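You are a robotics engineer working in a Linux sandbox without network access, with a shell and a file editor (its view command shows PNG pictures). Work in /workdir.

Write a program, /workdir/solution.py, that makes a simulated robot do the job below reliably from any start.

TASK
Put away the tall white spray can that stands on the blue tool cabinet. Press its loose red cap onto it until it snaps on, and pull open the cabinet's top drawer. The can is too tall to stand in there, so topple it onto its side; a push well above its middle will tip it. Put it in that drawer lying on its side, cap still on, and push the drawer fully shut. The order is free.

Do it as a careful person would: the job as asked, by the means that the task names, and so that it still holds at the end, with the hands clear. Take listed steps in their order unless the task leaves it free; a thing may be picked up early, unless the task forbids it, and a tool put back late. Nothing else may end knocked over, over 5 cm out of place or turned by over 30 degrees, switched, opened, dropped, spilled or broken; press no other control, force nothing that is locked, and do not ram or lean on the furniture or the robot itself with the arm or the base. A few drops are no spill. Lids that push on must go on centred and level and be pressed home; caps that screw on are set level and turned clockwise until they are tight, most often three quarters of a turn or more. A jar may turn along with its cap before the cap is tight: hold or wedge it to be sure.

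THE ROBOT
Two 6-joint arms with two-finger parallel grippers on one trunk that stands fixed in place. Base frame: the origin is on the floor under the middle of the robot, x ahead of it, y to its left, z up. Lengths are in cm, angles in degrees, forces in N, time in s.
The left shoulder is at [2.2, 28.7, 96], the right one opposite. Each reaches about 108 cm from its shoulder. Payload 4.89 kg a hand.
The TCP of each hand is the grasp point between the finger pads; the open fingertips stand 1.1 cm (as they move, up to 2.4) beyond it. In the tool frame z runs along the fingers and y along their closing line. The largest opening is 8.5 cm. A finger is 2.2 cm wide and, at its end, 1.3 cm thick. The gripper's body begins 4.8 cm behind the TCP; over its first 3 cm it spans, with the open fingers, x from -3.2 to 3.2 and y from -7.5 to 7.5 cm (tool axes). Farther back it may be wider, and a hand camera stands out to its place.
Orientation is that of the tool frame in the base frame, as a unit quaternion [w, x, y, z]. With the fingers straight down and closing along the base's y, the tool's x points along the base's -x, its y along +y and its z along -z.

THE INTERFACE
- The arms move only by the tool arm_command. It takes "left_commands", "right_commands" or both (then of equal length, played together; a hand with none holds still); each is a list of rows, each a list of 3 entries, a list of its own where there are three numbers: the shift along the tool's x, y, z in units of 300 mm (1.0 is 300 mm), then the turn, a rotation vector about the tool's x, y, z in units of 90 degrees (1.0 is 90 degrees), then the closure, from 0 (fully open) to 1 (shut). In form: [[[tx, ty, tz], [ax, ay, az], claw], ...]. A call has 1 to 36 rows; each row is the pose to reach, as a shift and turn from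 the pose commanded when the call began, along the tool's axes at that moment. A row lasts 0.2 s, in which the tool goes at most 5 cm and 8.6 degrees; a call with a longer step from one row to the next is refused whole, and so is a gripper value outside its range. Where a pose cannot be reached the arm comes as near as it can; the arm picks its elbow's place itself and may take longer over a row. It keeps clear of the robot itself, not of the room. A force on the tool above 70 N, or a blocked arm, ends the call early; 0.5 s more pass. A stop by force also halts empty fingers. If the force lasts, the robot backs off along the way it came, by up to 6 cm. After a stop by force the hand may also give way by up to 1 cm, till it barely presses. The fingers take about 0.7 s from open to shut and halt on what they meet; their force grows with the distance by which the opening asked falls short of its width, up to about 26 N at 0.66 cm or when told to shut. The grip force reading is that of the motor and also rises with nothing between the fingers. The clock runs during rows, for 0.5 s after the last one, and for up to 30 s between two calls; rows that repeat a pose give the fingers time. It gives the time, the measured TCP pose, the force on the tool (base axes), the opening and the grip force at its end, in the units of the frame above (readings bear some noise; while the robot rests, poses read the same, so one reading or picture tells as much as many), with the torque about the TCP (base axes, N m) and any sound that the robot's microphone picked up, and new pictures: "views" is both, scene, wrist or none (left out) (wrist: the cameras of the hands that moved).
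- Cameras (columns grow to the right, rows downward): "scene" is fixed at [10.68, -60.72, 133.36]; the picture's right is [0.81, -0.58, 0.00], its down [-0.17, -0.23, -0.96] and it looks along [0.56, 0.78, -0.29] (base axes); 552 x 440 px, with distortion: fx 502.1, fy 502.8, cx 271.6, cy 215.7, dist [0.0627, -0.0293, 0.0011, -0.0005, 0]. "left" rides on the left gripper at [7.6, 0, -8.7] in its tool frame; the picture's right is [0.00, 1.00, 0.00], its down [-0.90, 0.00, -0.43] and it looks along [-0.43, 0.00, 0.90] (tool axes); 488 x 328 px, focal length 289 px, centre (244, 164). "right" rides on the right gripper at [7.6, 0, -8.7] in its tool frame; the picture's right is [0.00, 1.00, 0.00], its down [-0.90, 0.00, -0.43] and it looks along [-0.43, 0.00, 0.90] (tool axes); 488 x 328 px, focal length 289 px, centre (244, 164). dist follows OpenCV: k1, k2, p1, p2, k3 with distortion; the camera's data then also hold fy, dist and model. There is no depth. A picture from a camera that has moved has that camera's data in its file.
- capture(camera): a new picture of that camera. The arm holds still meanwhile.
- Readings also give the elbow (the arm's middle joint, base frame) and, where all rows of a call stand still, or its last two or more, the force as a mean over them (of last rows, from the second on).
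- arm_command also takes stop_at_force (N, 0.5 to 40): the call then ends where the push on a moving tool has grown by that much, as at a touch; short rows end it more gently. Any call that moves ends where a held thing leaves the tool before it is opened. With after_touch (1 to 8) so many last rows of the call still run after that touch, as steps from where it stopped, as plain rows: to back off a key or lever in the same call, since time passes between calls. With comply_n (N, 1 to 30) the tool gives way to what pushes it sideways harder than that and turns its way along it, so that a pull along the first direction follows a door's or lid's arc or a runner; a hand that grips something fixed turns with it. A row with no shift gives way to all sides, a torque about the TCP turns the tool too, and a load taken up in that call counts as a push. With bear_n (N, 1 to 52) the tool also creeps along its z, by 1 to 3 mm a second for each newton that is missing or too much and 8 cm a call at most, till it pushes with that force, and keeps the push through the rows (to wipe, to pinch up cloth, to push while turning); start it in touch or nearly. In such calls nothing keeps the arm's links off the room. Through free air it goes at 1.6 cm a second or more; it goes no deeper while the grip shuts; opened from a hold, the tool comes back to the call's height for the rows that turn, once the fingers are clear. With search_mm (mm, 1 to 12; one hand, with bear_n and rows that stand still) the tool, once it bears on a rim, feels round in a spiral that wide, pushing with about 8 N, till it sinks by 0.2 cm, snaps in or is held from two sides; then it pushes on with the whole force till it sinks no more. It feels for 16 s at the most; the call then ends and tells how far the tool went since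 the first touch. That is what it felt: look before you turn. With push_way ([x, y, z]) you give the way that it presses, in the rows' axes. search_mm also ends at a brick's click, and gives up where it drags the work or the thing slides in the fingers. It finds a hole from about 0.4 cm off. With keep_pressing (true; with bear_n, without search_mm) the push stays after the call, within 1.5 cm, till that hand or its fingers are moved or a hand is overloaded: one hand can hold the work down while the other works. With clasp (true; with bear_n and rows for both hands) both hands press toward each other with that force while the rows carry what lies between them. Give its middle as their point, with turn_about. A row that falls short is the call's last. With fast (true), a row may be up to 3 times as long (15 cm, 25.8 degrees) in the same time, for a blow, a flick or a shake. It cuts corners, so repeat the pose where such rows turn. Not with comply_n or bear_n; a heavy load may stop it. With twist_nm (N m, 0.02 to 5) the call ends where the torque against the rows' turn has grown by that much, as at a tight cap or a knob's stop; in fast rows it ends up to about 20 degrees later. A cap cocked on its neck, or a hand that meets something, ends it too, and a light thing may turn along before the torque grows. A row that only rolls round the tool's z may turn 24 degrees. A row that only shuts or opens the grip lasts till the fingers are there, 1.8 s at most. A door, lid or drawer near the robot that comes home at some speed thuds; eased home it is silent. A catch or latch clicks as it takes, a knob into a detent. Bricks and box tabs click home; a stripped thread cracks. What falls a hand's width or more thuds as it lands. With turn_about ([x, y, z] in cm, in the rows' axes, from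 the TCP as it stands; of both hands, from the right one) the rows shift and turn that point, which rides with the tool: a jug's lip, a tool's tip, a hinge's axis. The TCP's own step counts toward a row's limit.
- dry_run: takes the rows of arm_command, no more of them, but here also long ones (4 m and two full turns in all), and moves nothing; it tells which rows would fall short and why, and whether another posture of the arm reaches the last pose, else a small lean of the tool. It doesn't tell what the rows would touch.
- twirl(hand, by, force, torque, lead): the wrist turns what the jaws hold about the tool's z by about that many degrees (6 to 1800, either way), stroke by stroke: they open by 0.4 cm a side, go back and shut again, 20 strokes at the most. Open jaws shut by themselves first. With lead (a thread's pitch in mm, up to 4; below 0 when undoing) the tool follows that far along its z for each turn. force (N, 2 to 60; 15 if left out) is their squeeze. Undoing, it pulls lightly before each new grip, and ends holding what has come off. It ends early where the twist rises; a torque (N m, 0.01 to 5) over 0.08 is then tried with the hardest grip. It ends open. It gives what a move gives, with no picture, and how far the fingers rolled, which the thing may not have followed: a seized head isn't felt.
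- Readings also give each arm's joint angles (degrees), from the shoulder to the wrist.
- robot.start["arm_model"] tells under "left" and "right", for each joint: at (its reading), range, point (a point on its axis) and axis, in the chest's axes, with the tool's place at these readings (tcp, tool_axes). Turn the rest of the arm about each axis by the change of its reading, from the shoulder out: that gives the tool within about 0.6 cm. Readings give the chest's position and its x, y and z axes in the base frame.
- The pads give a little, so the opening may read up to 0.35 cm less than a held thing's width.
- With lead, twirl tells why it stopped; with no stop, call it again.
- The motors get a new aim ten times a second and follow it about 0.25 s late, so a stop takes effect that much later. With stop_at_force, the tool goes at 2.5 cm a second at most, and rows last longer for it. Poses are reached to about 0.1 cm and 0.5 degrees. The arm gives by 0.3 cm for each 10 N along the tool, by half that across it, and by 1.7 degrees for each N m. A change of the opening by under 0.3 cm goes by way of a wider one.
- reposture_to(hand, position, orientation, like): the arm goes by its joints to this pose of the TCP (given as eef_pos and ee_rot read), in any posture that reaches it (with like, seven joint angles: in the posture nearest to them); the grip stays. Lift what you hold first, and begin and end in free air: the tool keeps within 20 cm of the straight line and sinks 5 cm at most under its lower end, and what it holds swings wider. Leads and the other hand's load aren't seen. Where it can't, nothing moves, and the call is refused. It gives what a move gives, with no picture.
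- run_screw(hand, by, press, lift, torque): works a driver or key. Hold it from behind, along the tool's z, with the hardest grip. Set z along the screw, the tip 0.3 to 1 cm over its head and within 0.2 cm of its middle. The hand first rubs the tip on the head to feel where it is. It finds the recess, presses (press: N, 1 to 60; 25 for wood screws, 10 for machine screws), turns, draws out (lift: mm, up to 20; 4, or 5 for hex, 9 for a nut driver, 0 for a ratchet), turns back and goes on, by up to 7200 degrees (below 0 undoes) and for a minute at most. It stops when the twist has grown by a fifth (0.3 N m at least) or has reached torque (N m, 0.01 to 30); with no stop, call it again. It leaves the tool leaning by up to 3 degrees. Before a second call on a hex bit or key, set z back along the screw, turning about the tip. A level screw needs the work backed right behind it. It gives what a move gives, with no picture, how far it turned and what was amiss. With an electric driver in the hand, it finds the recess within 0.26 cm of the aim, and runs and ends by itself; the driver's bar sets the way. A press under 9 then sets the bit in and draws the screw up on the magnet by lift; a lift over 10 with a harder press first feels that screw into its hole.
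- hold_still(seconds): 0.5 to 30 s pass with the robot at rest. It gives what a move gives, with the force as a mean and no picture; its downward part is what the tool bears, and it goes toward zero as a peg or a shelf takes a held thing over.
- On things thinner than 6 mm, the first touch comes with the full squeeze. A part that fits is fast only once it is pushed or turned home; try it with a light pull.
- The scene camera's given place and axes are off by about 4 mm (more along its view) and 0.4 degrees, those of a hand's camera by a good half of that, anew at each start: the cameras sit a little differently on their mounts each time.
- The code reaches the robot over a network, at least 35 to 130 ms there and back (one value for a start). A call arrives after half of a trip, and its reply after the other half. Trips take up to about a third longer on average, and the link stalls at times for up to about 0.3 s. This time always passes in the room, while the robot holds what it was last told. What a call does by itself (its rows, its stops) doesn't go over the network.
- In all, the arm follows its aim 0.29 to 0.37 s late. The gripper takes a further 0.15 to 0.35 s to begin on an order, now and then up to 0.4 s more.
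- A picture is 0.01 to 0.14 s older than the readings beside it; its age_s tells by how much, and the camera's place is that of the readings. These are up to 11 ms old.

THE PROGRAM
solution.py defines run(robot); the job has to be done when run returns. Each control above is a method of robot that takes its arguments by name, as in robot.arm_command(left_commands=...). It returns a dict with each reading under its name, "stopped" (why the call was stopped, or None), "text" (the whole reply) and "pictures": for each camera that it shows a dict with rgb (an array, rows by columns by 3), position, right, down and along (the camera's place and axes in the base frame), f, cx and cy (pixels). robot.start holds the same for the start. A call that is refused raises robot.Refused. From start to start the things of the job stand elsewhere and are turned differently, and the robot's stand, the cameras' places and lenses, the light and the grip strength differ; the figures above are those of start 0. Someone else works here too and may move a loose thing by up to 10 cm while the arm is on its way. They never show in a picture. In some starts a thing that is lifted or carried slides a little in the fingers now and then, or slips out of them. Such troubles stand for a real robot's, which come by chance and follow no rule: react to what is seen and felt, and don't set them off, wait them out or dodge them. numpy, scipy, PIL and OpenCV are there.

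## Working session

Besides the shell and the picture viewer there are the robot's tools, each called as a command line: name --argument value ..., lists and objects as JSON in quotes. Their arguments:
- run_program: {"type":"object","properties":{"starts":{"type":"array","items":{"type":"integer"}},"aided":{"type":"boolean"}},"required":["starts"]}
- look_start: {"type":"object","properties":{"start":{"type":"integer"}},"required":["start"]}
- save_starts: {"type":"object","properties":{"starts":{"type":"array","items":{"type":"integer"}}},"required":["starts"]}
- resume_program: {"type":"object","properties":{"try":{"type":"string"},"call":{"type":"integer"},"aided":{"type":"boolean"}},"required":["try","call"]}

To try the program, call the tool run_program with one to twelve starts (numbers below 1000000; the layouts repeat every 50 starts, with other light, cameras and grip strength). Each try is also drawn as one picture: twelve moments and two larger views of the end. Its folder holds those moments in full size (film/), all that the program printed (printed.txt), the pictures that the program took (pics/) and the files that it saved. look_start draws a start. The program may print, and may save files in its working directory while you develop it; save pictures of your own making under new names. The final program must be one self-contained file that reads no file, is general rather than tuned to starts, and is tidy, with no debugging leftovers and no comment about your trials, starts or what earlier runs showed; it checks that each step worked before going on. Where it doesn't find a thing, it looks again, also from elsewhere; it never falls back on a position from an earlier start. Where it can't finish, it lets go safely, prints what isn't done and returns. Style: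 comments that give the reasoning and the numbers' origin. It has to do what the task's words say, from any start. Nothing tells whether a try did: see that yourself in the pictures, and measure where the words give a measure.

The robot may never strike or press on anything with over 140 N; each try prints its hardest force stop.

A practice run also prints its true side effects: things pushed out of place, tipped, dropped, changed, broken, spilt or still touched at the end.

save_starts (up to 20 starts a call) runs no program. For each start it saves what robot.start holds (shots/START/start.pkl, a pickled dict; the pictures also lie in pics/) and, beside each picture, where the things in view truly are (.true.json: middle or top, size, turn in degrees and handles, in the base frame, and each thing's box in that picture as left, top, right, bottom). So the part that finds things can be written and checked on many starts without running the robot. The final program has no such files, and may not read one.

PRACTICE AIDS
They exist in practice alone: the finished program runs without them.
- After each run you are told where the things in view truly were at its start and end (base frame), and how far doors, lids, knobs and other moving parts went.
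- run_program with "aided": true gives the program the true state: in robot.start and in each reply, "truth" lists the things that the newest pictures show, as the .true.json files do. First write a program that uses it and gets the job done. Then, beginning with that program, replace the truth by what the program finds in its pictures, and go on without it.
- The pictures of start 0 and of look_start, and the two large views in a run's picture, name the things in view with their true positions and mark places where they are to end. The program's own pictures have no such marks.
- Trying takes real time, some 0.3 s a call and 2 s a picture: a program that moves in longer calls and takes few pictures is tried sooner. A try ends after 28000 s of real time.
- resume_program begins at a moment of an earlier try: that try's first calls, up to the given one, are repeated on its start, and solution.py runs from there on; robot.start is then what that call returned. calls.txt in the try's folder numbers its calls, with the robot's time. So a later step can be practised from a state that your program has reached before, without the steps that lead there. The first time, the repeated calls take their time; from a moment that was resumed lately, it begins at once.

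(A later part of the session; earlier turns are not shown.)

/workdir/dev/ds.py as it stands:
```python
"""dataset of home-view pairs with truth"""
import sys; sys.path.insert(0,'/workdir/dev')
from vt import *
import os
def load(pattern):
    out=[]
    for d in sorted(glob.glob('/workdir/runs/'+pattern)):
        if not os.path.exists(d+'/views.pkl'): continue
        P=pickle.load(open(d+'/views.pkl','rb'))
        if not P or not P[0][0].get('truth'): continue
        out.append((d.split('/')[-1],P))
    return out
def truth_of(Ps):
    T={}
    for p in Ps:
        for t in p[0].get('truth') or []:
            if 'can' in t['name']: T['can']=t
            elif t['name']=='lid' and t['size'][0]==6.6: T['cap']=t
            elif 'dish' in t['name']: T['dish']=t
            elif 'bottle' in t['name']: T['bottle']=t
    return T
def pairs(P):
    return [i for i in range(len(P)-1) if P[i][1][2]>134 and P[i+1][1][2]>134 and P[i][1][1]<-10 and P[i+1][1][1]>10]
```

```bash
cd /workdir && sed -n 351,700p src/p5_job.py; cat dev/wrap.py; cat dev/chk.py
```

```text
        """Lying poses from which the thing could be stood up, and their costs."""
        poses, costs = [], []
        for (spot, cost), yaw in product(zip(*self.roomy_spots(thing)), YAWS[::2]):
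            pose, goal = (resting(thing.shape, spot, way) for way in (yaw, None))
            plan = self.plan.swapped(thing, pose)
            carry = plan.carry(pose, slanting_grips(pose), [goal], [cost], pitched=True)
            if carry is not None:
                poses.append(pose)
                costs.append(AMPLE - carry.score)
        return poses, costs

    def turn_up(self, thing):
        """Bring a lying or upside-down thing one step nearer to standing on its foot."""
        if thing.lying:
            spots, costs = self.roomy_spots(thing)
            goals = [resting(thing.shape, spot, None) for spot in spots]
            carry = self.plan.carry(thing, slanting_grips(thing), goals, costs, pitched=True)
            # Where a slanting hand has no room, a plumb one first lays it another way.
            carry = carry or self.plan.carry(thing, lying_grips(thing), *self.handy_poses(thing))
        else:
            carry = self.plan.carry(thing, slanting_grips(thing), *self.handy_poses(thing), pitched=True)
        if carry is not None:
            self.carry(thing, carry)
            print(f"The {thing.shape.name} is turned, in order to stand it up.")
        elif thing.lying:
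            self.roll_clear(thing)
        else:
            self.move_over(thing, *self.roomy_spots(thing))

    def roll_clear(self, thing):
        """Roll a lying thing away from what keeps the fingers from it, by stroking its top."""
        side = np.cross(thing.axis, UP)
        way = max((side, -side), key=lambda w: self.plan.free_ground(thing.spot + 5 * w, [thing]))
        tools = np.array([tool_axes(yaw_of(thing.axis) + about, tilt)
                          for tilt, about in product((0, 15, -15), (0, 180))])
        # It rolls half as far as the fingers go, and so stays under their 2.6 cm of tip.
        tcps = thing.balance + RADIUS * UP - 0.8 * way - lowest_edge(tools)
        for arm in self.arms:
            stages = [(tcps + offset, tools) for offset in (0, 4 * way, 6 * UP)]
            scores = self.plan.rate(arm, stages, 0.0, [thing]) - np.arange(6) / 4
            if scores.max() > -np.inf:
                break
        else:
            raise Setback(f"the lying {thing.shape.name} cannot be reached")
        tcp, tool = tcps[scores.argmax()], tools[scores.argmax()]
        self.travel(arm, (tcp + 7 * UP, tool))
        tcp = tcp + self.look_again(arm, thing).middle - thing.middle
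        arm.jaws(0.0)
        arm.move([(tcp + 2 * UP, tool)], 2.0)
        if arm.shift(-3 * UP, 0.3, touch=3):
            tcp = arm.aim[0] - 0.15 * UP        # which presses with about 5 N
            arm.move([(tcp, tool), (tcp + 3.6 * way, tool), (tcp + 5 * way + 2 * UP, tool)], 1.2)
        arm.shift(6 * UP)
        print(f"The {thing.shape.name} is rolled clear.")

    # The steps.

    def open_drawer(self):
        """Pinch the handle from above and below with a level hand, and pull."""
        cabinet, options = self.cabinet, []
        outward = -cabinet.axes[:, 0]
        choices = list(product((-10, 0, 10), range(-40, 41, 10), (90, -90)))
        tools = np.array([tool_axes(cabinet.yaw + yaw, 90) @ turn(UP, roll) for _, yaw, roll in choices])
        # With the TCP at the lip the tips stay 0.7 cm short of the drawer's face.
        tcps = cabinet.place(LIP_U - 0.1 - cabinet.drawn, np.array([c[0] for c in choices]), LIP_Z)
        costs = np.array([abs(v) / 20 + abs(yaw) / 30 for v, yaw, _ in choices])
        shut = Cabinet(cabinet.origin, cabinet.yaw)
        for arm, drawn in product(self.arms, (26, 24, 22)):
            pull = drawn - cabinet.drawn
            stages = [(tcps + k * outward, tools) for k in (5, pull / 2 + 5, pull, pull + 4)]
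            stages.append((tcps + (pull + 4) * outward + 10 * UP, tools))
            scores = self.plan.rate(arm, stages, HANDLE_WIDTH, flipped=True, cabinet=shut) - costs
            options.append((scores.max() + drawn / 4, arm, pull, scores.argmax()))
        score, arm, pull, k = max(options, key=lambda option: option[0])
        if score == -np.inf:
            raise Setback("neither hand can reach the drawer's handle")
        tcp, tool = tcps[k], tools[k]
        self.flip_wrist(arm, arm.solve(tcp, tool, True)[0])
        arm.width = HANDLE_WIDTH
        self.travel(arm, (tcp + 5 * outward, tool))
        try:
            if arm.move([(tcp, tool)], 1.0, touch=8):
                raise Setback("the fingers met something at the handle")
            arm.jaws(0.0)
            if abs(arm.opening - LIP_HEIGHT) > 0.6:
                raise Setback("the handle is not between the fingers")
            # The catch yields at 10 N; more than 30 would be forcing it.
            stuck = arm.shift(pull * outward, 1.0, touch=30)
            cabinet.drawn += (arm.pose[0] - tcp) @ outward
            if stuck or abs(arm.opening - LIP_HEIGHT) > 0.6:
                raise Setback("the drawer did not follow the pull")
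        finally:
            arm.jaws(HANDLE_WIDTH)
            arm.shift(4 * outward, 2.0)
        self.go_home(arm)
        self.check_drawer(arm)
        print(f"The drawer is open by {cabinet.drawn:.0f} cm.")

    def seat_cap(self):
        """Set the cap lightly on the can and let go, so that it settles level and centred."""
        cap, can = self.cap, self.can

        def seating(plan, can):
            return plan.carry(cap, upright_grips(cap), [cap.moved_to(can.at(SEAT))], [0], [can], HOVER)

        def rate(plan, can):
            return getattr(seating(plan, can), "score", -np.inf)

        score = rate(self.plan, can)
        if score < 0.5 and self.make_room(rate, score):
            return
        carry = seating(self.plan, can)
        if carry is None:
            raise Setback("there is no way to bring the cap to the can")
        arm, (tcp, tool) = carry.arm, carry.place
        self.pick(arm, cap, carry.pick)
        self.travel(arm, (tcp + HOVER * UP, tool))
        view = self.look_at(arm, can)
        seen = fit_held(view, arm.held(), arm.pose[1])
        if seen.score < SURE:
            raise Setback("the cap is not seen in the fingers")
        # This picture and the one before the grip each err by 0.25 cm; their mean by less.
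        arm.note_load(Thing(CAP, (seen.foot + arm.held().foot) / 2, seen.axis))
        view.hide(seen.hull(CAP.corners), 0.0)
        found = find_again(view, can)
        if found is None:
            raise Setback("the can is not where it was seen")
        seated = found.at(SEAT) - tool @ arm.load.foot
        arm.move([(seated + HOVER * UP, tool)], 1.5)
        if not arm.move([(seated - 1.5 * UP, tool)], 0.3, touch=4):
            raise Setback("the cap did not meet the can")
        if arm.pose[0][2] > seated[2] + 2.0:
            arm.move([(seated + HOVER * UP, tool)], 1.5)
            raise Setback("the cap does not go down over the can's nozzle")
        self.release(arm)
        self.can = Thing(CAPPED, found.foot, UP)
        self.plan.things[self.plan.things.index(can)] = self.can
        self.press_cap([arm])

    def press_cap(self, arms):
        """Press on the middle of the seated cap with the shut fingertips until it snaps."""
        _, arm, pose = self.plan.best_grip(self.can, upright_grips(self.can), arms)
        if arm is None:
            raise Setback("the cap on the can cannot be reached")
        can, pose = self.aim_at(arm, self.can, pose)
        tool = pose[1]
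        tcp = can.at(CAN_HEIGHT) - lowest_edge(tool)
        arm.jaws(0.0)
        arm.move([(tcp + 2 * UP, tool)], 1.5)
        for force in (22, 35):      # it snaps at about 15 N
            arm.move([(tcp - 2 * UP, tool)], 0.3, touch=force)
            if self.snapped:
                break
        arm.move([(tcp + 4 * UP, tool)], 1.5)
        if not self.snapped:
            # No sound: a light pull tells, since the can weighs 2.7 N and the cap next to
            # nothing. It also frees a cocked cap, which is then set down afresh.
            self.grip(arm, pose)
            arm.shift(1.5 * UP, 0.5)
            if arm.weigh() > 1.5:
                self.sounds.append("snap")
            arm.shift(-3 * UP, 0.3, touch=4)
            self.release(arm)
        if not self.snapped:
            raise Setback("the cap did not snap on")
        print("The cap is snapped on.")

    def pull_cap_off(self):
        """Draw a loose cap off the lying can, to put it on afresh."""
        grips = lying_grips(self.can, self.can.at(SEAT + CAP_HEIGHT / 2))
        _, arm, pose = self.plan.best_grip(self.can, grips, self.arms)
        if arm is None:
            self.roll_clear(self.can)
            return
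        can, pose = self.aim_at(arm, self.can, pose)
        self.grip(arm, pose)
        arm.shift(0.3 * UP + 7 * can.axis, 1.0, touch=6)
        self.release(arm)
        self.cap_top = can.axis
        # Should the next look still find it on, the can has come along: the cap holds.
        self.sounds.append("snap")

    def topple(self):
        can = self.can
        score, arm, way, tool = self.plan.push(can)
        if score < 2.0 and self.make_room(lambda plan, moved: plan.push(moved)[0], score):
            return
        if arm is None:
            raise Setback("there is no room to topple the can")
        self.travel(arm, (push_poses(can.foot, way, tool)[0], tool))
        above, start, end = push_poses(self.look_again(arm, can).foot, way, tool)
        arm.width = PUSH_WIDTH
        arm.move([(above, tool)] * 4)       # the fingers close before they go down
        blocked = arm.move([(start, tool)], 1.0, touch=5) or arm.move([(end, tool)], 0.5, touch=8)
        if blocked:
            raise Setback("the push met more resistance than the can offers")
        self.plan.things.remove(can)
        arm.shift(3 * UP)
        print("The can is pushed over.")

    def stow(self):
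        cabinet, can = self.cabinet, self.can
        goals, costs = [], []
        # Along the drawer's front the can has room, and lands flat should it slip at the edge.
        for across, yaw in product((0, -6, 6, -12, 12), (90, -90)):
            spot = drawer_middle(cabinet) + across * cabinet.axes[:, 1] - RADIUS * UP
            goals.append(resting(CAPPED, spot, cabinet.yaw + yaw))
            costs.append((abs(across) + np.linalg.norm(spot - can.spot)) / 40)
        carry = self.plan.carry(can, lying_grips(can), goals, costs, rise=MAT_Z - DRAWER_Z + lift_of(can))
        if carry is None:
            self.roll_clear(can)
            return
        self.carry(can, carry)
        can = find_can([self.check_drawer(carry.arm)], drawer_spots(cabinet, 1.3))
        self.stowed = can.shape is CAPPED and can.lying and can.score > SURE and self.snapped
        if not self.stowed:
            raise Setback("the can is not seen lying in the drawer with its cap on")
        print("The can lies in the drawer with its cap on.")

    def shut_drawer(self):
        """Push on the handle with the shut fingers until the drawer stands against its stop."""
        cabinet, options = self.cabinet, []
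        inward = cabinet.axes[:, 0]
        choices = list(product((-12, -6, 0, 6, 12), (10, 20, 30)))
        tools = np.array([tool_axes(cabinet.yaw, tilt) for _, tilt in choices])
        # The fingertips' leading edge meets the middle of the lip.
        edges = tip_reach(0) * tools[..., 2] - 1.1 * tools[..., 0]
        ends = cabinet.place(LIP_U, np.array([v for v, _ in choices]), LIP_Z - 0.2) - edges
        starts = ends - (cabinet.drawn + 3.0) * inward
        costs = np.array([abs(v) / 20 + tilt / 40 for v, tilt in choices])
        shut = Cabinet(cabinet.origin, cabinet.yaw)
        for arm in self.arms:
            stages = [(p, tools) for p in (starts + 8 * UP, starts, (starts + ends) / 2, ends - 3 * inward)]
            scores = self.plan.rate(arm, stages, 0.0, cabinet=shut) - costs
            options.append((scores.max(), arm, scores.argmax()))
        score, arm, k = max(options, key=lambda option: option[0])
        if score == -np.inf:
            raise Setback("neither hand can push the drawer")
        arm.width = 0.0
        self.travel(arm, (starts[k] + 8 * UP, tools[k]))
        if arm.move([(starts[k], tools[k])], 1.0, touch=6):
            raise Setback("the fingers met something in front of the drawer")
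        # The drawer runs at under 4 N and draws itself in over the last 1.5 cm.
        touched = arm.move([(ends[k] + 1.5 * inward, tools[k])], 1.0, touch=12)
        cabinet.drawn = max((ends[k] - arm.pose[0]) @ inward, 0.0)
        arm.shift(-4 * inward, 2.0)
        arm.shift(8 * UP)
        self.check_drawer(arm)
        self.shut = touched and cabinet.drawn < 1.0
        if not self.shut:
            self.stowed = False
            raise Setback(f"the drawer still stands out by {cabinet.drawn:.1f} cm")
        print("The drawer is shut.")

    def next_step(self):
        """Look at how things stand and do what is next.

        The drawer is opened first: it then catches whatever falls over the cabinet's front.
        """
        if self.cabinet is None:
            self.locate_cabinet()
        for arm in self.arms:
            self.go_home(arm)
        if self.stowed:
            return self.shut_drawer()
        if self.cabinet.drawn < LEAST_DRAWN:
            return self.open_drawer()
        self.survey()
        can = self.can
        if can is None:
            raise Setback("the can is not found")
        if can.shape is BARE:
            if self.cap is None:
                raise Setback("the cap is not found")
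            self.sounds.clear()
            self.inspect_cap()
        if can.upright and can.in_drawer:
            self.move_over(can, *self.roomy_spots(can))
        elif can.shape is CAPPED and can.lying and not self.snapped:
            self.pull_cap_off()
        elif can.shape is CAPPED and can.lying:
            self.stowed = can.in_drawer
            if not self.stowed:
                self.stow()
        elif can.shape is CAPPED and self.snapped:
            self.topple()
        elif can.shape is CAPPED:
            self.press_cap(self.arms)
        elif can.lying:
            self.turn_up(can)
        elif not self.cap.upright:
            self.turn_up(self.cap)
        else:
            self.seat_cap()

    def let_go(self, arm):
        """After a setback: put a load back where it came from, and back the hand out."""
        if arm.load is not None and arm.source and self.attempt(self.set_down, arm, arm.source):
            return
        if arm.load is not None:
            # Straight down, then, onto whatever is there.
            arm.shift((DRAWER_Z + 2.5 - arm.aim[0][2]) * UP, 0.5, touch=4)
            self.release(arm)
        elif arm.pose[0][2] < MAT_Z + CAN_HEIGHT and not arm.flipped:
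            if arm.width == GRIP:
                arm.jaws(OPEN)
            arm.shift(-5 * arm.aim[1][:, 2], 2.0)

    def attempt(self, action, *arguments):
        """Tell whether the action went without a setback."""
        try:
            action(*arguments)
        except (Setback, self.robot.Refused) as trouble:
            print("Setback:", trouble)
            return False
        return True

    def left_to_do(self):
        steps = (("snapping the cap on", self.snapped or self.stowed),
                 ("laying the can in the drawer", self.stowed), ("shutting the drawer", self.shut))
        return [step for step, done in steps if not done]


def run(robot):
    job = Job(robot)
    setbacks = 0
    # Without mishaps the job takes five to seven steps; a dropped thing adds a few each time.
    for _ in range(40):
        if not job.attempt(job.next_step):
            setbacks += 1
            for arm in job.arms:
                job.attempt(job.let_go, arm)
        if job.shut or setbacks >= 10:
            break
    for arm in job.arms:
        if arm.home is not None:
            job.attempt(job.go_home, arm)
    undone = job.left_to_do()
    print("Not done: " + ", ".join(undone) + "." if undone else "The can is put away.")


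# ======== development wrapper (not part of the final program) ========
import pickle, time, traceback, builtins
_LOG = open('log.txt', 'w')
def log(*a):
    builtins.print(*a, file=_LOG, flush=True)
def print(*a):
    log('>>>', *a)
    if str(a[0]).startswith(('Setback', 'Not done', 'CRASH')): builtins.print(*a)
_LAST = {}
def _tr(L):
    out = []
    for t in L.get('truth', []):
        if t['name'].startswith('top'): val, txt = [t['now']], f"dr{t['now']}"
        elif 'tilt' in t and 'centre' in t: val, txt = t['centre'] + [t['tilt'] / 6], f"{t['name'][-3:]}{t['centre']}t{t['tilt']}"
        else: continue
        key = t['name'] + str(t.get('size', [0])[0]); old = _LAST.get(key)
        if old is None and not ('can' in t['name'] or t.get('size', [0])[0] == 6.6): _LAST[key] = val; continue
        if old is None or np.abs(np.subtract(val, old)).max() > 0.25: out.append(txt); _LAST[key] = val
    return ' '.join(out)
class _Rec:
    def __init__(s, r): s._r = r; s.n = 0; s.pics = []
    def __getattr__(s, k):
        f = getattr(s._r, k)
        if k in ('start', 'Refused'): return f
        def g(**kw):
            s.n += 1
            try: L = f(**kw)
            except s._r.Refused as e:
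                log(s.n, k, 'REFUSED', e); raise
            h = kw.get('hand') or kw.get('camera') or ('left' if 'left_commands' in kw else 'right')
            if k == 'dry_run':
                if 'every row' not in L['text']: log(s.n, 'dry', L['text'][:150])
                return L
            if k == 'capture': L['pictures'][h]['truth'] = L.get('truth'); log(s.n, 'capture', h, f'v{len(_PICS)}', _tr(L)); return L
            extra = [l[:150] for l in L['text'].split('\n') if not l.startswith(('t:', 'left', 'right', 'chest', 'pictures', 'stops so far')) and 'as much as was asked' not in l]
            F = L[h + '_contact_force']
            log(s.n, h[0] + str(len(kw.get(h + '_commands', []))) if k == 'arm_command' else k[:3], np.round(L[h + '_eef_pos'], 1).tolist(), f'F{F}' if np.linalg.norm(F) > 4.5 else '', f"w{L[h + '_opening']:.1f}" if L[h + '_opening'] < 8.3 else '', 'TOUCH' if L['stopped'] else '', kw.get('stop_at_force', ''), extra or '', _tr(L))
            return L
        return g
def _desc(t):
    if t is None: return 'None'
    nm = [k for k in ('BARE', 'CAPPED', 'CAP', 'DISH', 'BOTTLE') if globals()[k] is t.shape][0]
    return f"{nm}{np.round(t.middle, 1).tolist()}" + ('' if t.axis[2] > 0.999 else f"ax{np.round(t.axis, 2).tolist()}") + f"s{t.score:.2f}"
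def _hook(owner, name, fmt):
    f = owner[name] if isinstance(owner, dict) else getattr(owner, name)
    def g(*a, **k):
        t0 = time.process_time(); r = f(*a, **k); m = fmt(r, *a)
        if m: log('   ', name, m, f'({time.process_time() - t0:.1f}s)' if time.process_time() - t0 > 5 else '')
        return r
    if isinstance(owner, dict): owner[name] = g
    else: setattr(owner, name, g)
_hook(Job, 'recognise', lambda r, j, *a: f"{r} " + ' '.join(_desc(t) for t in j.plan.things))
_hook(globals(), 'find_can', lambda r, v, *a: len(v) == 1 and _desc(r))
_hook(globals(), 'find_cabinet', lambda r, *a: str(r))
_hook(Job, 'inspect_cap', lambda r, j: _desc(j.cap))
_hook(globals(), 'find_again', lambda r, v, t, *a: _desc(t) + ' -> ' + _desc(r))
_hook(globals(), 'fit_held', lambda r, v, t, *a: _desc(t) + ' -> ' + _desc(r))
_hook(globals(), 'measure_drawer', lambda r, v, c: f'{r} vs {c.drawn:.2f}')
_hook(Planner, 'carry', lambda r, p, *a: '' if any(t.score == 0 for t in p.things) else 'None' if r is None else f"{r.score:.1f} {r.arm.hand} pick {np.round(r.pick[0], 1)} z{np.round(r.pick[1][:, 2], 2)} place {np.round(r.place[0], 1)} z{np.round(r.place[1][:, 2], 2)}")
_hook(Planner, 'push', lambda r, p, can: can.score > 0 and f"{r[0]:.1f} {r[1] and r[1].hand} {r[2]}")
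_hook(Planner, 'viewpoint', lambda r, *a: 'None' if r[0] is None else '')
_hook(Planner, 'path', lambda r, p, arm, g: arm.load is not None and f'{len(r)} rows, top {max(x[0][2] for x in r):.1f}')
_PICS = []
_Vinit = View.__init__
def _vi(self, picture, tcp, tool, opening):
    _PICS.append((picture, tcp, tool, opening)); _Vinit(self, picture, tcp, tool, opening)
View.__init__ = _vi
_run = run
def run(robot):
    try: _run(_Rec(robot))
    except Exception:
        log(traceback.format_exc()); print('CRASH', traceback.format_exc()[-200:])
    pickle.dump(_PICS, open('views.pkl', 'wb'))
import sys,glob,re,numpy as np
for d in sorted(glob.glob('/workdir/runs/'+sys.argv[1])):
    s=open(d+'/log.txt').read()
    def last(k):
        m=[x for x in re.findall(k+r'\[([-\d., ]+)\]t(\d+)',s) if float(x[0].split(',')[2])<117 or k!='lid']
        return (np.array(eval(m[-1][0])),int(m[-1][1])) if m else (np.full(3,np.nan),-1)
    c,l=last('can'),last('lid')
    snd=''.join(w[0] for h in re.findall(r"heard: ([a-z, ]+)",s) for w in h.replace(',',' ').split())
    F=[np.linalg.norm(eval(x)) for x in re.findall(r' F(\[[-\d., ]+\])',s)]
    by=re.findall(r'(?:ish|tle)\[[-\d., ]+\]t\d+',s)
    msgs=''.join({'The cap is snapped':'C','The can is pushed':'T','is moved':'m','is turned':'u','is rolled':'r','lies in':'L','is shut':'S','is open':'O','Setback':'!','Not done':'X'}[m] for m in re.findall('The cap is snapped|The can is pushed|is moved|is turned|is rolled|lies in|is shut|is open|Setback|Not done',s))
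    print(d.split('_')[-1][5:],msgs,snd,f'gap {np.linalg.norm(c[0]-l[0]):.1f} t{c[1]} z{c[0][2]} F{max(F+[0]):.0f}',by[-1:] or '','False'*s.count('recognise False') and f"miss{s.count('recognise False')}")
```

run_program --starts '[35]' --aided true

```text
start 35: the program ran to its end; ended at 725 s after 299 calls; force stops 0; side effects: none; picture: runs/036_start35/film.png
truly, at the start (base frame, cm): penetrating oil can middle [64.5, 20.3, 104.1], turned -132.0 degrees; top tool cabinet drawer middle [71.5, 7.0, 87.2], slid to 0.0 (shut 0.0, open 37.5); lid middle [65.0, -7.8, 98.3], turned 90.0 degrees; lid middle [75.4, 21.2, 117.5], turned -78.0 degrees
truly, at the end (base frame, cm): penetrating oil can middle [72.7, 8.2, 88.5], turned 175.0 degrees; top tool cabinet drawer middle [71.5, 7.0, 87.2], slid to -0.0 (shut 0.0, open 37.5); lid middle [75.4, 21.2, 117.5], turned -78.0 degrees
truly, parts that move: top tool cabinet drawer slides from 0 (shut) to 375 (open) mm: 0 at the start, 0 to 256.5 on the way, -0 at the end; second tool cabinet drawer slides from 0 (shut) to 375 (open) mm: 0 at the start, 0 to 0 on the way, 0 at the end; third tool cabinet drawer slides from 0 (shut) to 375 (open) mm: 0 at the start, 0 to 0 on the way, 0 at the end; fourth tool cabinet drawer slides from 0 (shut) to 375 (open) mm: 0 at the start, 0 to 0 on the way, 0 at the end
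Setback: the load has slipped out of the fingers
Setback: the cap stands upside down
```

```bash
cd /workdir && python3 dev/chk.py '036*'; grep '>>>' runs/036_start35/log.txt
```

```text
35 O!uuum!uuCmTLS stc gap 7.2 t90 z88.5 F6  
>>> The drawer is open by 26 cm.
>>> Setback: the load has slipped out of the fingers
>>> The cap is turned, in order to stand it up.
>>> The cap is turned, in order to stand it up.
>>> The cap is turned, in order to stand it up.
>>> The can is moved to a place with more room.
>>> Setback: the cap stands upside down
>>> The cap is turned, in order to stand it up.
>>> The cap is turned, in order to stand it up.
>>> The cap is snapped on.
>>> The can is moved to a place with more room.
>>> The can is pushed over.
>>> The can lies in the drawer with its cap on.
>>> The drawer is shut.
>>> The can is put away.
```

run_program --starts '[12,55,2,21,38,62]' --aided true

```text
start 12: the program ran to its end; ended at 588 s after 274 calls; force stops 0; side effects: none; picture: runs/037_start12/film.png
truly, at the start (base frame, cm): penetrating oil can middle [78.3, -21.6, 104.1], turned -143.0 degrees; top tool cabinet drawer middle [83.8, -10.3, 87.2], slid to 0.0 (shut 0.0, open 37.5); lid middle [68.3, -16.6, 98.3], turned 45.0 degrees; steel parts dish middle [67.2, -32.4, 98.1], turned -135.0 degrees
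truly, at the end (base frame, cm): top tool cabinet drawer middle [83.8, -10.3, 87.2], slid to -0.0 (shut 0.0, open 37.5)
truly, parts that move: top tool cabinet drawer slides from 0 (shut) to 375 (open) mm: 0 at the start, 0 to 258.7 on the way, -0 at the end; second tool cabinet drawer slides from 0 (shut) to 375 (open) mm: 0 at the start, 0 to 0 on the way, 0 at the end; third tool cabinet drawer slides from 0 (shut) to 375 (open) mm: 0 at the start, 0 to 0 on the way, 0 at the end; fourth tool cabinet drawer slides from 0 (shut) to 375 (open) mm: 0 at the start, 0 to 0 on the way, 0 at the end
Setback: the cap stands upside down
Setback: the load has met something on its way

start 55: the program ran to its end; ended at 754 s after 356 calls; force stops 0; side effects: none; picture: runs/037_start55/film.png
truly, at the start (base frame, cm): penetrating oil can middle [85.3, 4.2, 104.1], turned 110.0 degrees; top tool cabinet drawer middle [71.5, -3.0, 87.2], slid to 0.0 (shut 0.0, open 37.5); lid middle [71.7, -11.0, 98.3], turned 90.0 degrees
truly, at the end (base frame, cm): penetrating oil can middle [84.5, 4.6, 104.1], turned 114.0 degrees; top tool cabinet drawer middle [45.5, -3.0, 87.2], slid to 25.99 (shut 0.0, open 37.5)
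truly, parts that move: top tool cabinet drawer slides from 0 (shut) to 375 (open) mm: 0 at the start, 0 to 259.9 on the way, 259.9 at the end; second tool cabinet drawer slides from 0 (shut) to 375 (open) mm: 0 at the start, 0 to 0 on the way, 0 at the end; third tool cabinet drawer slides from 0 (shut) to 375 (open) mm: 0 at the start, 0 to 0 on the way, 0 at the end; fourth tool cabinet drawer slides from 0 (shut) to 375 (open) mm: 0 at the start, 0 to 0 on the way, 0 at the end
Setback: the load has slipped out of the fingers
Setback: the load has slipped out of the fingers
Setback: the left arm stopped: stopped in row 13 (left hand): the held thing left the tool; the commanded pose is now the measured one
Setback: the load has slipped out of the fingers
Setback: the cap stands upside down
Setback: the right arm fell short of its pose
Setback: the right arm fell short of its pose
Setback: the cap did not snap on
Setback: the right arm fell short of its pose
Setback: the cap did not snap on
Setback: the cap did not snap on
Not done: snapping the cap on, laying the can in the drawer, shutting the drawer.

start 2: the program ran to its end; ended at 468 s after 214 calls; force stops 0; side effects: none; picture: runs/037_start2/film.png
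truly, at the start (base frame, cm): penetrating oil can middle [63.0, -1.9, 104.1], turned -166.0 degrees; top tool cabinet drawer middle [66.5, -3.0, 87.2], slid to 0.0 (shut 0.0, open 37.5); lid middle [70.4, 13.2, 117.5], turned -78.0 degrees; lid middle [60.0, -15.8, 98.3], turned 90.0 degrees; motor oil bottle middle [70.4, 13.2, 107.1], turned -78.0 degrees
truly, at the end (base frame, cm): penetrating oil can middle [68.7, -2.0, 88.5], turned -5.0 degrees; top tool cabinet drawer middle [66.5, -3.0, 87.2], slid to -0.0 (shut 0.0, open 37.5); lid middle [70.4, 13.2, 117.5], turned -78.0 degrees
truly, parts that move: top tool cabinet drawer slides from 0 (shut) to 375 (open) mm: 0 at the start, 0 to 258 on the way, -0 at the end; second tool cabinet drawer slides from 0 (shut) to 375 (open) mm: 0 at the start, 0 to 0 on the way, 0 at the end; third tool cabinet drawer slides from 0 (shut) to 375 (open) mm: 0 at the start, 0 to 0 on the way, 0 at the end; fourth tool cabinet drawer slides from 0 (shut) to 375 (open) mm: 0 at the start, 0 to 0 on the way, 0 at the end
Setback: the cap stands upside down

start 21: the program ran to its end; ended at 809 s after 372 calls; force stops 0; side effects: none; picture: runs/037_start21/film.png
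truly, at the start (base frame, cm): penetrating oil can middle [90.1, 3.1, 104.1], turned -83.0 degrees; top tool cabinet drawer middle [86.5, 2.0, 87.2], slid to 0.0 (shut 0.0, open 37.5)
truly, at the end (base frame, cm): penetrating oil can middle [88.2, 2.6, 88.5], turned -6.0 degrees; top tool cabinet drawer middle [86.5, 2.0, 87.2], slid to -0.0 (shut 0.0, open 37.5)
truly, parts that move: top tool cabinet drawer slides from 0 (shut) to 375 (open) mm: 0 at the start, 0 to 258 on the way, -0 at the end; second tool cabinet drawer slides from 0 (shut) to 375 (open) mm: 0 at the start, 0 to 0 on the way, 0 at the end; third tool cabinet drawer slides from 0 (shut) to 375 (open) mm: 0 at the start, 0 to 0 on the way, 0 at the end; fourth tool cabinet drawer slides from 0 (shut) to 375 (open) mm: 0 at the start, 0 to 0 on the way, 0 at the end
Setback: the cap stands upside down
Setback: nothing took the load where it was to be set down
Setback: a pose is out of the left arm's reach

start 38: the program ran to its end; ended at 504 s after 234 calls; force stops 0; side effects: none; picture: runs/037_start38/film.png
truly, at the start (base frame, cm): penetrating oil can middle [81.6, -4.2, 104.1], turned -133.0 degrees; top tool cabinet drawer middle [61.5, -3.0, 87.2], slid to 0.0 (shut 0.0, open 37.5); lid middle [79.3, 18.0, 117.5], turned -78.0 degrees
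truly, at the end (base frame, cm): penetrating oil can middle [62.8, -4.3, 88.5], turned 177.0 degrees; top tool cabinet drawer middle [61.5, -3.0, 87.2], slid to -0.0 (shut 0.0, open 37.5)
truly, parts that move: top tool cabinet drawer slides from 0 (shut) to 375 (open) mm: 0 at the start, 0 to 258.6 on the way, -0 at the end; second tool cabinet drawer slides from 0 (shut) to 375 (open) mm: 0 at the start, 0 to 0 on the way, 0 at the end; third tool cabinet drawer slides from 0 (shut) to 375 (open) mm: 0 at the start, 0 to 0 on the way, 0 at the end; fourth tool cabinet drawer slides from 0 (shut) to 375 (open) mm: 0 at the start, 0 to 0 on the way, 0 at the end
Setback: the cap stands upside down

start 62: the program ran to its end; ended at 426 s after 199 calls; force stops 0; side effects: none; picture: runs/037_start62/film.png
truly, at the start (base frame, cm): penetrating oil can middle [78.3, -21.6, 104.1], turned -143.0 degrees; top tool cabinet drawer middle [83.8, -10.3, 87.2], slid to 0.0 (shut 0.0, open 37.5)
truly, at the end (base frame, cm): penetrating oil can middle [78.3, -21.6, 104.1], turned -143.0 degrees; top tool cabinet drawer middle [65.5, 8.0, 87.2], slid to 25.91 (shut 0.0, open 37.5)
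truly, parts that move: top tool cabinet drawer slides from 0 (shut) to 375 (open) mm: 0 at the start, 0 to 259.1 on the way, 259.1 at the end; second tool cabinet drawer slides from 0 (shut) to 375 (open) mm: 0 at the start, 0 to 0 on the way, 0 at the end; third tool cabinet drawer slides from 0 (shut) to 375 (open) mm: 0 at the start, 0 to 0 on the way, 0 at the end; fourth tool cabinet drawer slides from 0 (shut) to 375 (open) mm: 0 at the start, 0 to 0 on the way, 0 at the end
Setback: the cap stands upside down
Setback: the lying cap cannot be reached
Setback: the lying cap cannot be reached
Setback: the lying cap cannot be reached
Setback: the lying cap cannot be reached
Setback: the lying cap cannot be reached
Setback: the lying cap cannot be reached
Setback: the lying cap cannot be reached
Setback: the lying cap cannot be reached
Setback: the lying cap cannot be reached
Not done: snapping the cap on, laying the can in the drawer, shutting the drawer.
```

```bash
cd /workdir && python3 dev/chk.py '037*'; cat dev/sum.sh; grep -n '>>>' runs/037_start55/log.txt; wc -l runs/037_start55/log.txt
```

```text
12 Ouuu!uru!CTLS sc gap 7.2 t90 z88.5 F10  
2 Ouu!uuCTLS sc gap 7.2 t90 z88.5 F5  
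21 Ouuu!uuC!!uuuCmTLS spsc gap 7.2 t90 z88.5 F5  
38 Ouu!uuCmTLS sc gap 7.2 t90 z88.5 F6  
55 O!u!!!uu!uu!!!!!!X  gap 7.6 t0 z104.1 F37  
62 Ouuu!u!!!!!!!!!X  gap 8.6 t0 z104.1 F0  
#!/bin/bash
# condensed log: plans, looks, messages, last truth before each look
awk '/recognise|inspect|carry|find_again|>>>|dry/ {if (last!="" && /recognise/) {print "      truth " last; last=""}; print; next} match($0,/(lid|can)\[.*/) {last=substr($0,RSTART)}' /workdir/runs/$1/log.txt | sed 's/DISH.*//; s/^ *//; s/, /,/g; s/find_again.*->/again/' | cut -c1-170 | sed -n "${2:-4},${3:-60}p"
21:>>> The drawer is open by 26 cm.
45:>>> Setback: the load has slipped out of the fingers
75:>>> The cap is turned, in order to stand it up.
95:>>> Setback: the load has slipped out of the fingers
117:>>> Setback: the left arm stopped: stopped in row 13 (left hand): the held thing left the tool; the commanded pose is now the measured one
120:>>> Setback: the load has slipped out of the fingers
147:>>> The cap is turned, in order to stand it up.
170:>>> The cap is turned, in order to stand it up.
188:>>> Setback: the cap stands upside down
212:>>> The cap is turned, in order to stand it up.
236:>>> The cap is turned, in order to stand it up.
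275:>>> Setback: the right arm fell short of its pose
288:>>> Setback: the right arm fell short of its pose
312:>>> Setback: the cap did not snap on
324:>>> Setback: the right arm fell short of its pose
347:>>> Setback: the cap did not snap on
369:>>> Setback: the cap did not snap on
371:>>> Not done: snapping the cap on, laying the can in the drawer, shutting the drawer.
371 runs/037_start55/log.txt
```

View /workdir/runs/037_start55/film.png

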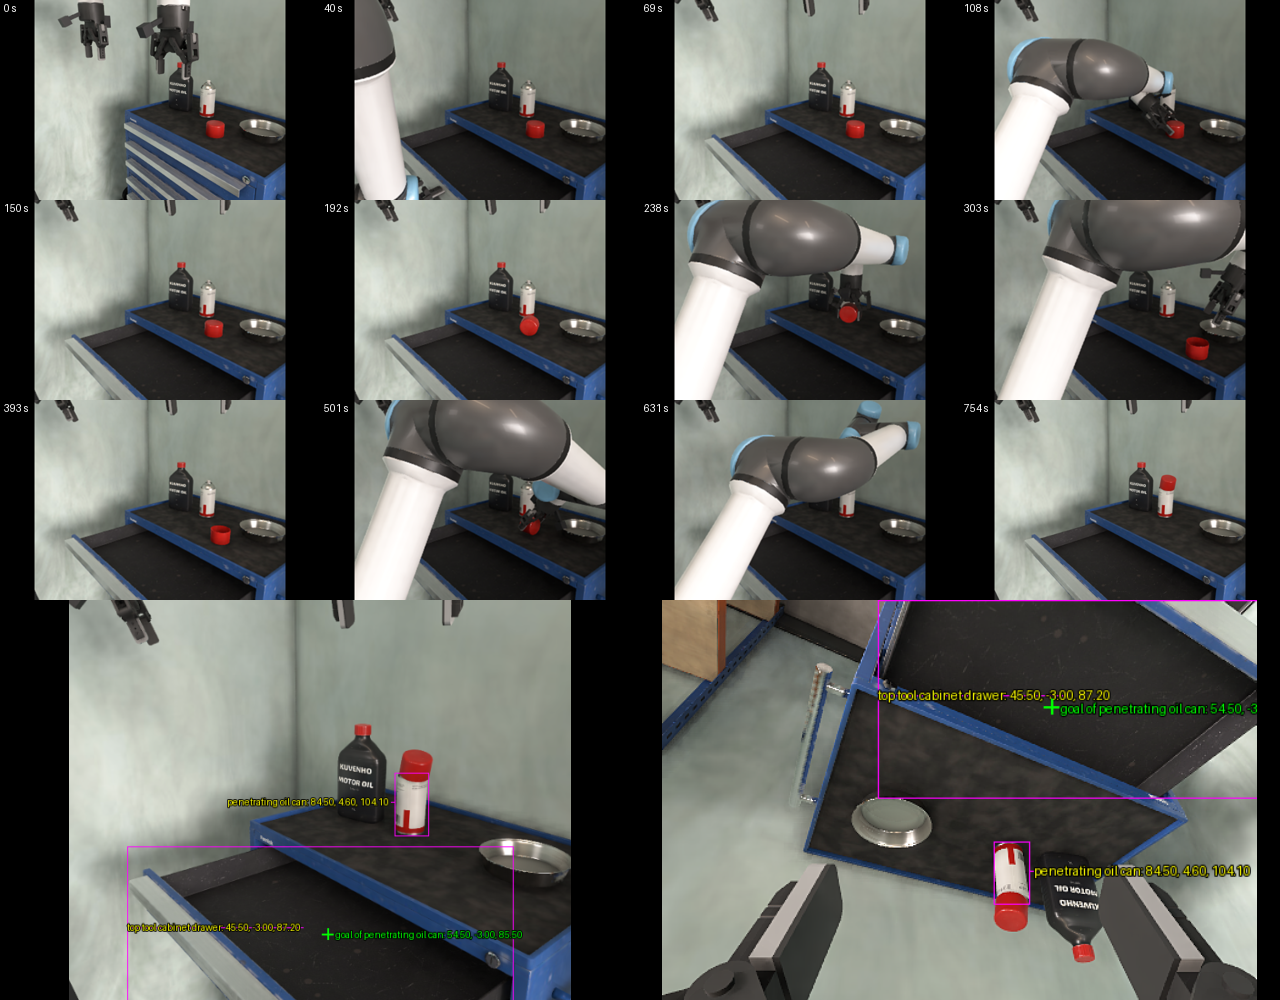

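```bash
cd /workdir && sed -n 236,371p runs/037_start55/log.txt | cut -c1-200
```

```text
>>> The cap is turned, in order to stand it up.
229 r15 [38.1, -29.9, 137.1]      
230 capture right v39 
231 capture left v40 
    recognise True BARE[85.0, 4.3, 104.1]s0.67 CAP[70.6, -9.2, 98.3]s0.84 DISH[82.6, -23.0, 98.1]s0.75 BOTTLE[81.9, 18.3, 107.3]s0.80 
233 r14 [71.3, -12.2, 109.4]      
234 capture right v41 
236 r14 [37.9, -30.0, 136.9]      
    inspect_cap CAP[71.0, -9.3, 98.3]s0.97 
    carry 2.9 right pick [71.  -9.3 99. ] z[ 0.55  0.15 -0.82] place [ 85.    4.3 112. ] z[ 0.29  0.5  -0.82] 
    carry 2.9 right pick [71.  -9.3 99. ] z[ 0.55  0.15 -0.82] place [ 85.    4.3 112. ] z[ 0.29  0.5  -0.82] 
238 r12 [66.0, -10.5, 106.4]      
239 capture right v42 
    find_again CAP[71.0, -9.3, 98.3]s0.97 -> CAP[70.4, -8.8, 98.3]s0.93 
240 r1 [66.0, -10.5, 106.4]  w0.0    
241 r3 [69.9, -8.8, 104.7]  w0.0    
242 r10 [69.9, -8.9, 103.1]  w0.0 TOUCH 3  
243 r2 [69.9, -9.1, 106.3]  w0.0    
244 r2 [65.3, -10.4, 106.4]  w0.0    
245 r1 [65.3, -10.4, 106.4]      
246 r10 [70.4, -8.8, 99.0]    6  
247 r1 [70.4, -8.8, 99.0]  w6.5    lid[70.5, -8.8, 98.3]t0
248 r2 [70.3, -8.9, 101.5]  w6.5    lid[70.4, -8.9, 100.8]t0
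    path 8 rows, top 116.8 
250 r8 [85.0, 4.2, 116.8]  w6.5  6  lid[85.0, 4.3, 116.0]t1
251 capture right v43 
    fit_held CAP[85.0, 4.2, 116.1]s0.00 -> CAP[85.3, 4.8, 115.8]s0.83 
    find_again BARE[85.0, 4.3, 104.1]s0.67 -> BARE[84.8, 4.3, 104.1]s0.66 
252 r1 [84.7, 3.8, 116.8]  w6.5    lid[84.7, 3.9, 116.1]t1
253 r21 [84.6, 3.8, 112.6]  w6.5 TOUCH 4  lid[84.4, 3.6, 112.0]t4
254 r1 [84.6, 3.8, 112.7]      lid[84.4, 3.6, 111.4]t8
255 r4 [82.0, -0.6, 120.0]      
257 r1 [82.3, -0.1, 118.7]      
258 capture right v44 
    find_again CAPPED[84.8, 4.3, 104.8]s0.00 -> CAPPED[84.6, 4.2, 104.8]s0.78 
259 r1 [82.3, -0.1, 118.7]  w0.0    
260 r4 [84.4, 3.9, 118.2]  w0.0    
261 r14 [84.4, 3.9, 116.4]  w0.0 TOUCH 22  
262 r8 [84.2, 3.7, 116.3] F[3.9, 4.6, 34.6] w0.0  35  can[85.0, 4.0, 104.1]t1
>>> Setback: the right arm fell short of its pose
264 r18 [38.6, -29.4, 136.9]      
266 r1 [38.2, -30.0, 137.0]      
267 capture right v45 
268 capture left v46 
    recognise True CAPPED[85.0, 4.3, 104.8]s0.69 DISH[82.6, -23.0, 98.1]s0.74 BOTTLE[82.0, 18.3, 107.3]s0.80 
270 r14 [82.7, -0.2, 118.5]      lid[84.4, 3.4, 111.4]t12
271 capture right v47 
    find_again CAPPED[85.0, 4.3, 104.8]s0.69 -> CAPPED[84.7, 4.4, 104.8]s0.78 
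272 r1 [82.6, -0.3, 118.6]  w0.0    
273 r4 [84.6, 3.9, 117.9]  w0.0    
274 r14 [84.5, 4.0, 116.5]  w0.0 TOUCH 22  
275 r8 [84.2, 3.9, 116.3] F[5.3, 2.7, 37.0] w0.0  35  
>>> Setback: the right arm fell short of its pose
277 r18 [38.9, -29.8, 136.8]      
279 r1 [38.0, -29.9, 137.1]      
280 capture right v48 
281 capture left v49 
    recognise True CAPPED[85.0, 4.4, 104.8]s0.69 DISH[82.7, -22.9, 98.1]s0.76 BOTTLE[82.0, 18.3, 107.3]s0.81 
283 r14 [82.2, 0.3, 118.4]      lid[84.2, 3.3, 111.4]t16
284 r1 [82.5, -0.2, 118.8]      
285 capture right v50 
    find_again CAPPED[85.0, 4.4, 104.8]s0.69 -> CAPPED[84.7, 4.4, 104.8]s0.72 
286 r1 [82.5, -0.2, 118.8]  w0.0    
287 r4 [84.4, 3.8, 118.2]  w0.0    
288 r14 [84.5, 3.8, 116.6]  w0.0 TOUCH 22  
289 r9 [84.4, 4.0, 116.5]  w0.0 TOUCH 35  
290 r3 [84.5, 4.0, 120.0]  w0.0    
291 r2 [82.1, -0.1, 118.6]  w0.0    
292 r1 [82.1, -0.1, 118.6]      
293 r9 [84.8, 4.4, 111.2]    6  
294 r1 [84.8, 4.4, 111.3]  w6.5    can[85.0, 4.3, 104.1]t0 lid[84.2, 3.4, 111.4]t14
295 r3 [84.8, 4.5, 112.6]  w6.5    lid[84.2, 3.5, 112.8]t14
296 hol [84.8, 4.5, 112.7]  w6.5    
297 r10 [84.8, 4.4, 111.3]  w6.5 TOUCH 4  lid[84.2, 3.3, 111.4]t14
298 r1 [84.8, 4.4, 111.3]      
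299 r4 [82.3, -0.0, 118.5]      
>>> Setback: the cap did not snap on
301 r14 [38.0, -30.1, 136.9]      
302 capture right v51 
303 capture left v52 
    recognise True CAPPED[84.9, 4.5, 104.8]s0.68 DISH[82.7, -22.9, 98.1]s0.74 BOTTLE[82.0, 18.3, 107.3]s0.81 
305 r14 [82.2, 0.0, 118.8]      
306 capture right v53 
    find_again CAPPED[84.9, 4.5, 104.8]s0.68 -> CAPPED[84.6, 4.5, 104.8]s0.73 
307 r1 [82.2, -0.0, 118.7]  w0.0    
308 r4 [84.2, 4.0, 118.1]  w0.0    
309 r14 [84.2, 4.1, 116.6]  w0.0 TOUCH 22  
310 r8 [84.1, 4.1, 116.5] F[2.9, 4.9, 36.7] w0.0  35  
>>> Setback: the right arm fell short of its pose
312 r18 [38.6, -29.4, 136.7]      
314 r1 [38.1, -30.0, 137.0]      
315 capture right v54 
316 capture left v55 
    recognise True CAPPED[84.8, 4.5, 104.8]s0.64 DISH[82.7, -23.0, 98.1]s0.74 BOTTLE[81.9, 18.3, 107.3]s0.79 
318 r14 [82.1, 0.3, 118.8]      lid[84.2, 2.9, 111.3]t21
319 capture right v56 
    find_again CAPPED[84.8, 4.5, 104.8]s0.64 -> CAPPED[84.4, 4.2, 104.8]s0.73 
320 r1 [82.1, 0.2, 118.7]  w0.0    
321 r3 [84.0, 4.0, 118.1]  w0.0    
322 r14 [84.1, 3.9, 116.8]  w0.0 TOUCH 22  
323 r9 [84.0, 3.9, 116.7]  w0.0 TOUCH 35  
324 r3 [84.3, 3.8, 120.0]  w0.0    
325 r2 [81.8, -0.2, 118.6]  w0.0    
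326 r1 [81.8, -0.2, 118.6]      
327 r9 [84.4, 4.2, 111.1]    6  
328 r1 [84.4, 4.2, 111.1]  w6.5    can[84.6, 4.6, 104.1]t0 lid[83.9, 3.3, 111.4]t19
329 r3 [84.4, 4.2, 112.7]  w6.5    lid[83.9, 3.3, 113.0]t19
330 hol [84.4, 4.2, 112.7]  w6.5    
331 r10 [84.4, 4.2, 111.1]  w6.5 TOUCH 4  lid[83.9, 3.3, 111.4]t19
332 r1 [84.4, 4.2, 111.1]      
333 r4 [81.8, -0.2, 118.3]      
>>> Setback: the cap did not snap on
335 r14 [37.6, -29.7, 137.2]      
336 capture right v57 
337 capture left v58 
    recognise True CAPPED[84.6, 4.7, 104.8]s0.66 DISH[82.6, -23.0, 98.1]s0.74 BOTTLE[82.0, 18.3, 107.3]s0.82 
339 r14 [83.1, -1.2, 118.0]      
340 capture right v59 
    find_again CAPPED[84.6, 4.7, 104.8]s0.66 -> CAPPED[84.2, 4.6, 104.8]s0.64 
341 r1 [83.1, -1.2, 117.8]  w0.0    
342 r4 [84.0, 3.9, 117.8]  w0.0    
343 r14 [84.0, 3.8, 116.7]  w0.0 TOUCH 22  
344 r9 [84.0, 3.6, 116.6] F[0.5, 0.4, 5.5] w0.0 TOUCH 35  
345 r3 [84.0, 4.0, 120.0]  w0.0    
346 r2 [82.6, -1.1, 118.0]  w0.0    
347 r1 [82.6, -1.1, 118.0]      
348 r10 [84.2, 4.7, 111.4]    6  
349 r1 [84.2, 4.7, 111.4]  w6.7    
350 r3 [84.2, 4.7, 112.8]  w6.7    lid[83.8, 3.3, 112.9]t18
351 hol [84.2, 4.7, 112.8]  w6.7    
352 r10 [84.1, 4.7, 111.4]  w6.7 TOUCH 4  lid[83.8, 3.3, 111.5]t18
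353 r1 [84.2, 4.8, 111.4]      
354 r4 [82.6, -1.0, 118.0]      
>>> Setback: the cap did not snap on
356 r14 [38.4, -29.9, 137.3]      
>>> Not done: snapping the cap on, laying the can in the drawer, shutting the drawer.
```

```bash
cd /workdir && cat dev/seat.py; echo ------; cat dev/seat2.py; echo -----; cat dev/vt.py; python3 dev/seat.py '0[23]*' 2>&1 | tail -80
```

```text
import sys; sys.path.insert(0,'/workdir/dev')
from ds import *
np.set_printoptions(precision=1,suppress=True,linewidth=200)
def seat_views(pattern):
    for n,P in load(pattern):
        for i,p in enumerate(P):
            T=truth_of([p])
            if 5.95<p[3]<7 and 'cap' in T and 'can' in T and T['cap']['centre'][2]>112: yield n,i,p,T
if __name__=='__main__':
  E=[]
  for n,i,p,T in seat_views(sys.argv[1]):
    v=View(*p); tcp,tool=p[1],p[2]
    cap=Thing(CAP,tcp-3.0*UP,UP); can=Thing(BARE,np.array(T['can']['centre'][:2]+[96.])+[0.3,0.2,0],UP)
    f=fit_held(v,cap,tool); v.hide(f.hull(CAP.corners),0.0); g=find_again(v,can,[])
    x=unit(tool[:,0]*[1,1,0]); A=np.array([x,np.cross(UP,x),UP])
    e0=A@(cap.middle-T['cap']['centre']); ec=A@(f.middle-T['cap']['centre']); eg=A@(g.middle-T['can']['centre'])
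    E.append(np.r_[e0,ec,eg[:2],(eg-ec)[:2]])
    if np.hypot(*(eg-ec)[:2])>0.55: print(n[4:],f'tilt {np.degrees(np.arccos(-tool[2,2])):.0f}',T['cap']['tilt'],'nominal',e0,'cap',ec,'can',eg[:2],f'{f.score:.2f} {g.score:.2f}')
  E=np.array(E); np.set_printoptions(precision=2); print(len(E),E.mean(0),'\n',E.std(0))
------
import sys; sys.path.insert(0,'/workdir/dev')
from seat import *
R={}
for n,i,p,T in seat_views(sys.argv[1]):
    tcp,tool=p[1],p[2]
    cap=Thing(CAP,tcp-3.0*UP,UP); can=Thing(BARE,np.array(T['can']['centre'][:2]+[96.])+[0.3,0.2,0],UP)
    x=unit(tool[:,0]*[1,1,0]); A=np.array([x,np.cross(UP,x),UP])
    v=View(*p)
    f=fit_held(v,cap,tool)
    fx=refine([v],lambda w:Thing(CAP,cap.foot+x*w[0],UP),1)
    v.hide(f.hull(CAP.corners),0.0); g=find_again(v,can,[])
    eg=A@(g.middle-T['can']['centre'])
    for k,m in dict(nom=cap.middle,fit=f.middle,fx=fx.middle,avg=(cap.middle+f.middle)/2,avgx=(cap.middle+fx.middle)/2).items():
        R.setdefault(k,[]).append((A@(m-T['cap']['centre'])-eg)[0])
    print(n,f'{f.score:.2f} {fx.score:.2f}',np.round([R[k][-1] for k in R],2))
for k in R: print(k,np.mean(R[k]).round(2),np.std(R[k]).round(2),np.abs(R[k]).max().round(2))
-----
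import sys, pickle, glob
sys.path.insert(0,'/workdir/dev')
from clean import *
import clean
def views_of(run):
    d = sorted(glob.glob(f'/workdir/runs/{run}*'),key=len)[0]
    P = pickle.load(open(d+'/views.pkl','rb'))
    V = []
    for p in P:
        v = View(*p); v.rgb = p[0]['rgb']; V.append(v)
    return V
def desc(t):
    if t is None: return 'None'
    nm = [k for k in ('BARE','CAPPED','CAP','DISH','BOTTLE') if getattr(clean,k) is t.shape][0]
    return f"{nm}{np.round(t.middle,1).tolist()}"+('' if t.axis[2]>0.999 else f"ax{np.round(t.axis,2).tolist()}")+f"s{t.score:.2f}"
def draw(views, things, out='/workdir/dev/m1.png', maps=(), S=1.3, cols=2):
    ims=[]
    for v in views:
        im = cv2.resize(np.ascontiguousarray(v.rgb[...,::-1]),None,fx=S,fy=S,interpolation=cv2.INTER_CUBIC)
        for t,c in zip(things,[(0,255,0),(255,0,255),(0,255,255),(255,255,0),(255,128,0),(0,128,255)]*3):
            if t is None: continue
            h=cv2.convexHull(((v.pixels(t.hull(t.shape.rings))+0.5)*S-0.5).astype(np.float32))
            cv2.polylines(im,[np.rint(h*8).astype(np.int32)],True,c,1,cv2.LINE_AA,3)
        ims.append(im)
        if maps:
            m=np.dstack([v.maps['blue']+v.maps['pale'],v.maps['pale'],v.maps['red']+v.maps['pale']])*255*(0.4+0.6*(v.sight>999)[...,None])+40*(1-(v.sight>999)[...,None])*[0,1,0]
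            ims.append(cv2.resize(np.clip(m,0,255).astype(np.uint8),None,fx=S,fy=S))
    while len(ims)%cols: ims.append(ims[0]*0)
    cv2.imwrite(out,np.vstack([np.hstack(ims[i:i+cols]) for i in range(0,len(ims),cols)]))
Traceback (most recent call last):
  File "/workdir/dev/seat.py", line 14, in <module>
    f=fit_held(v,cap,tool); v.hide(f.hull(CAP.corners),0.0); g=find_again(v,can,[])
                                                               ~~~~~~~~~~^^^^^^^^^^
TypeError: find_again() takes 2 positional arguments but 3 were given
```

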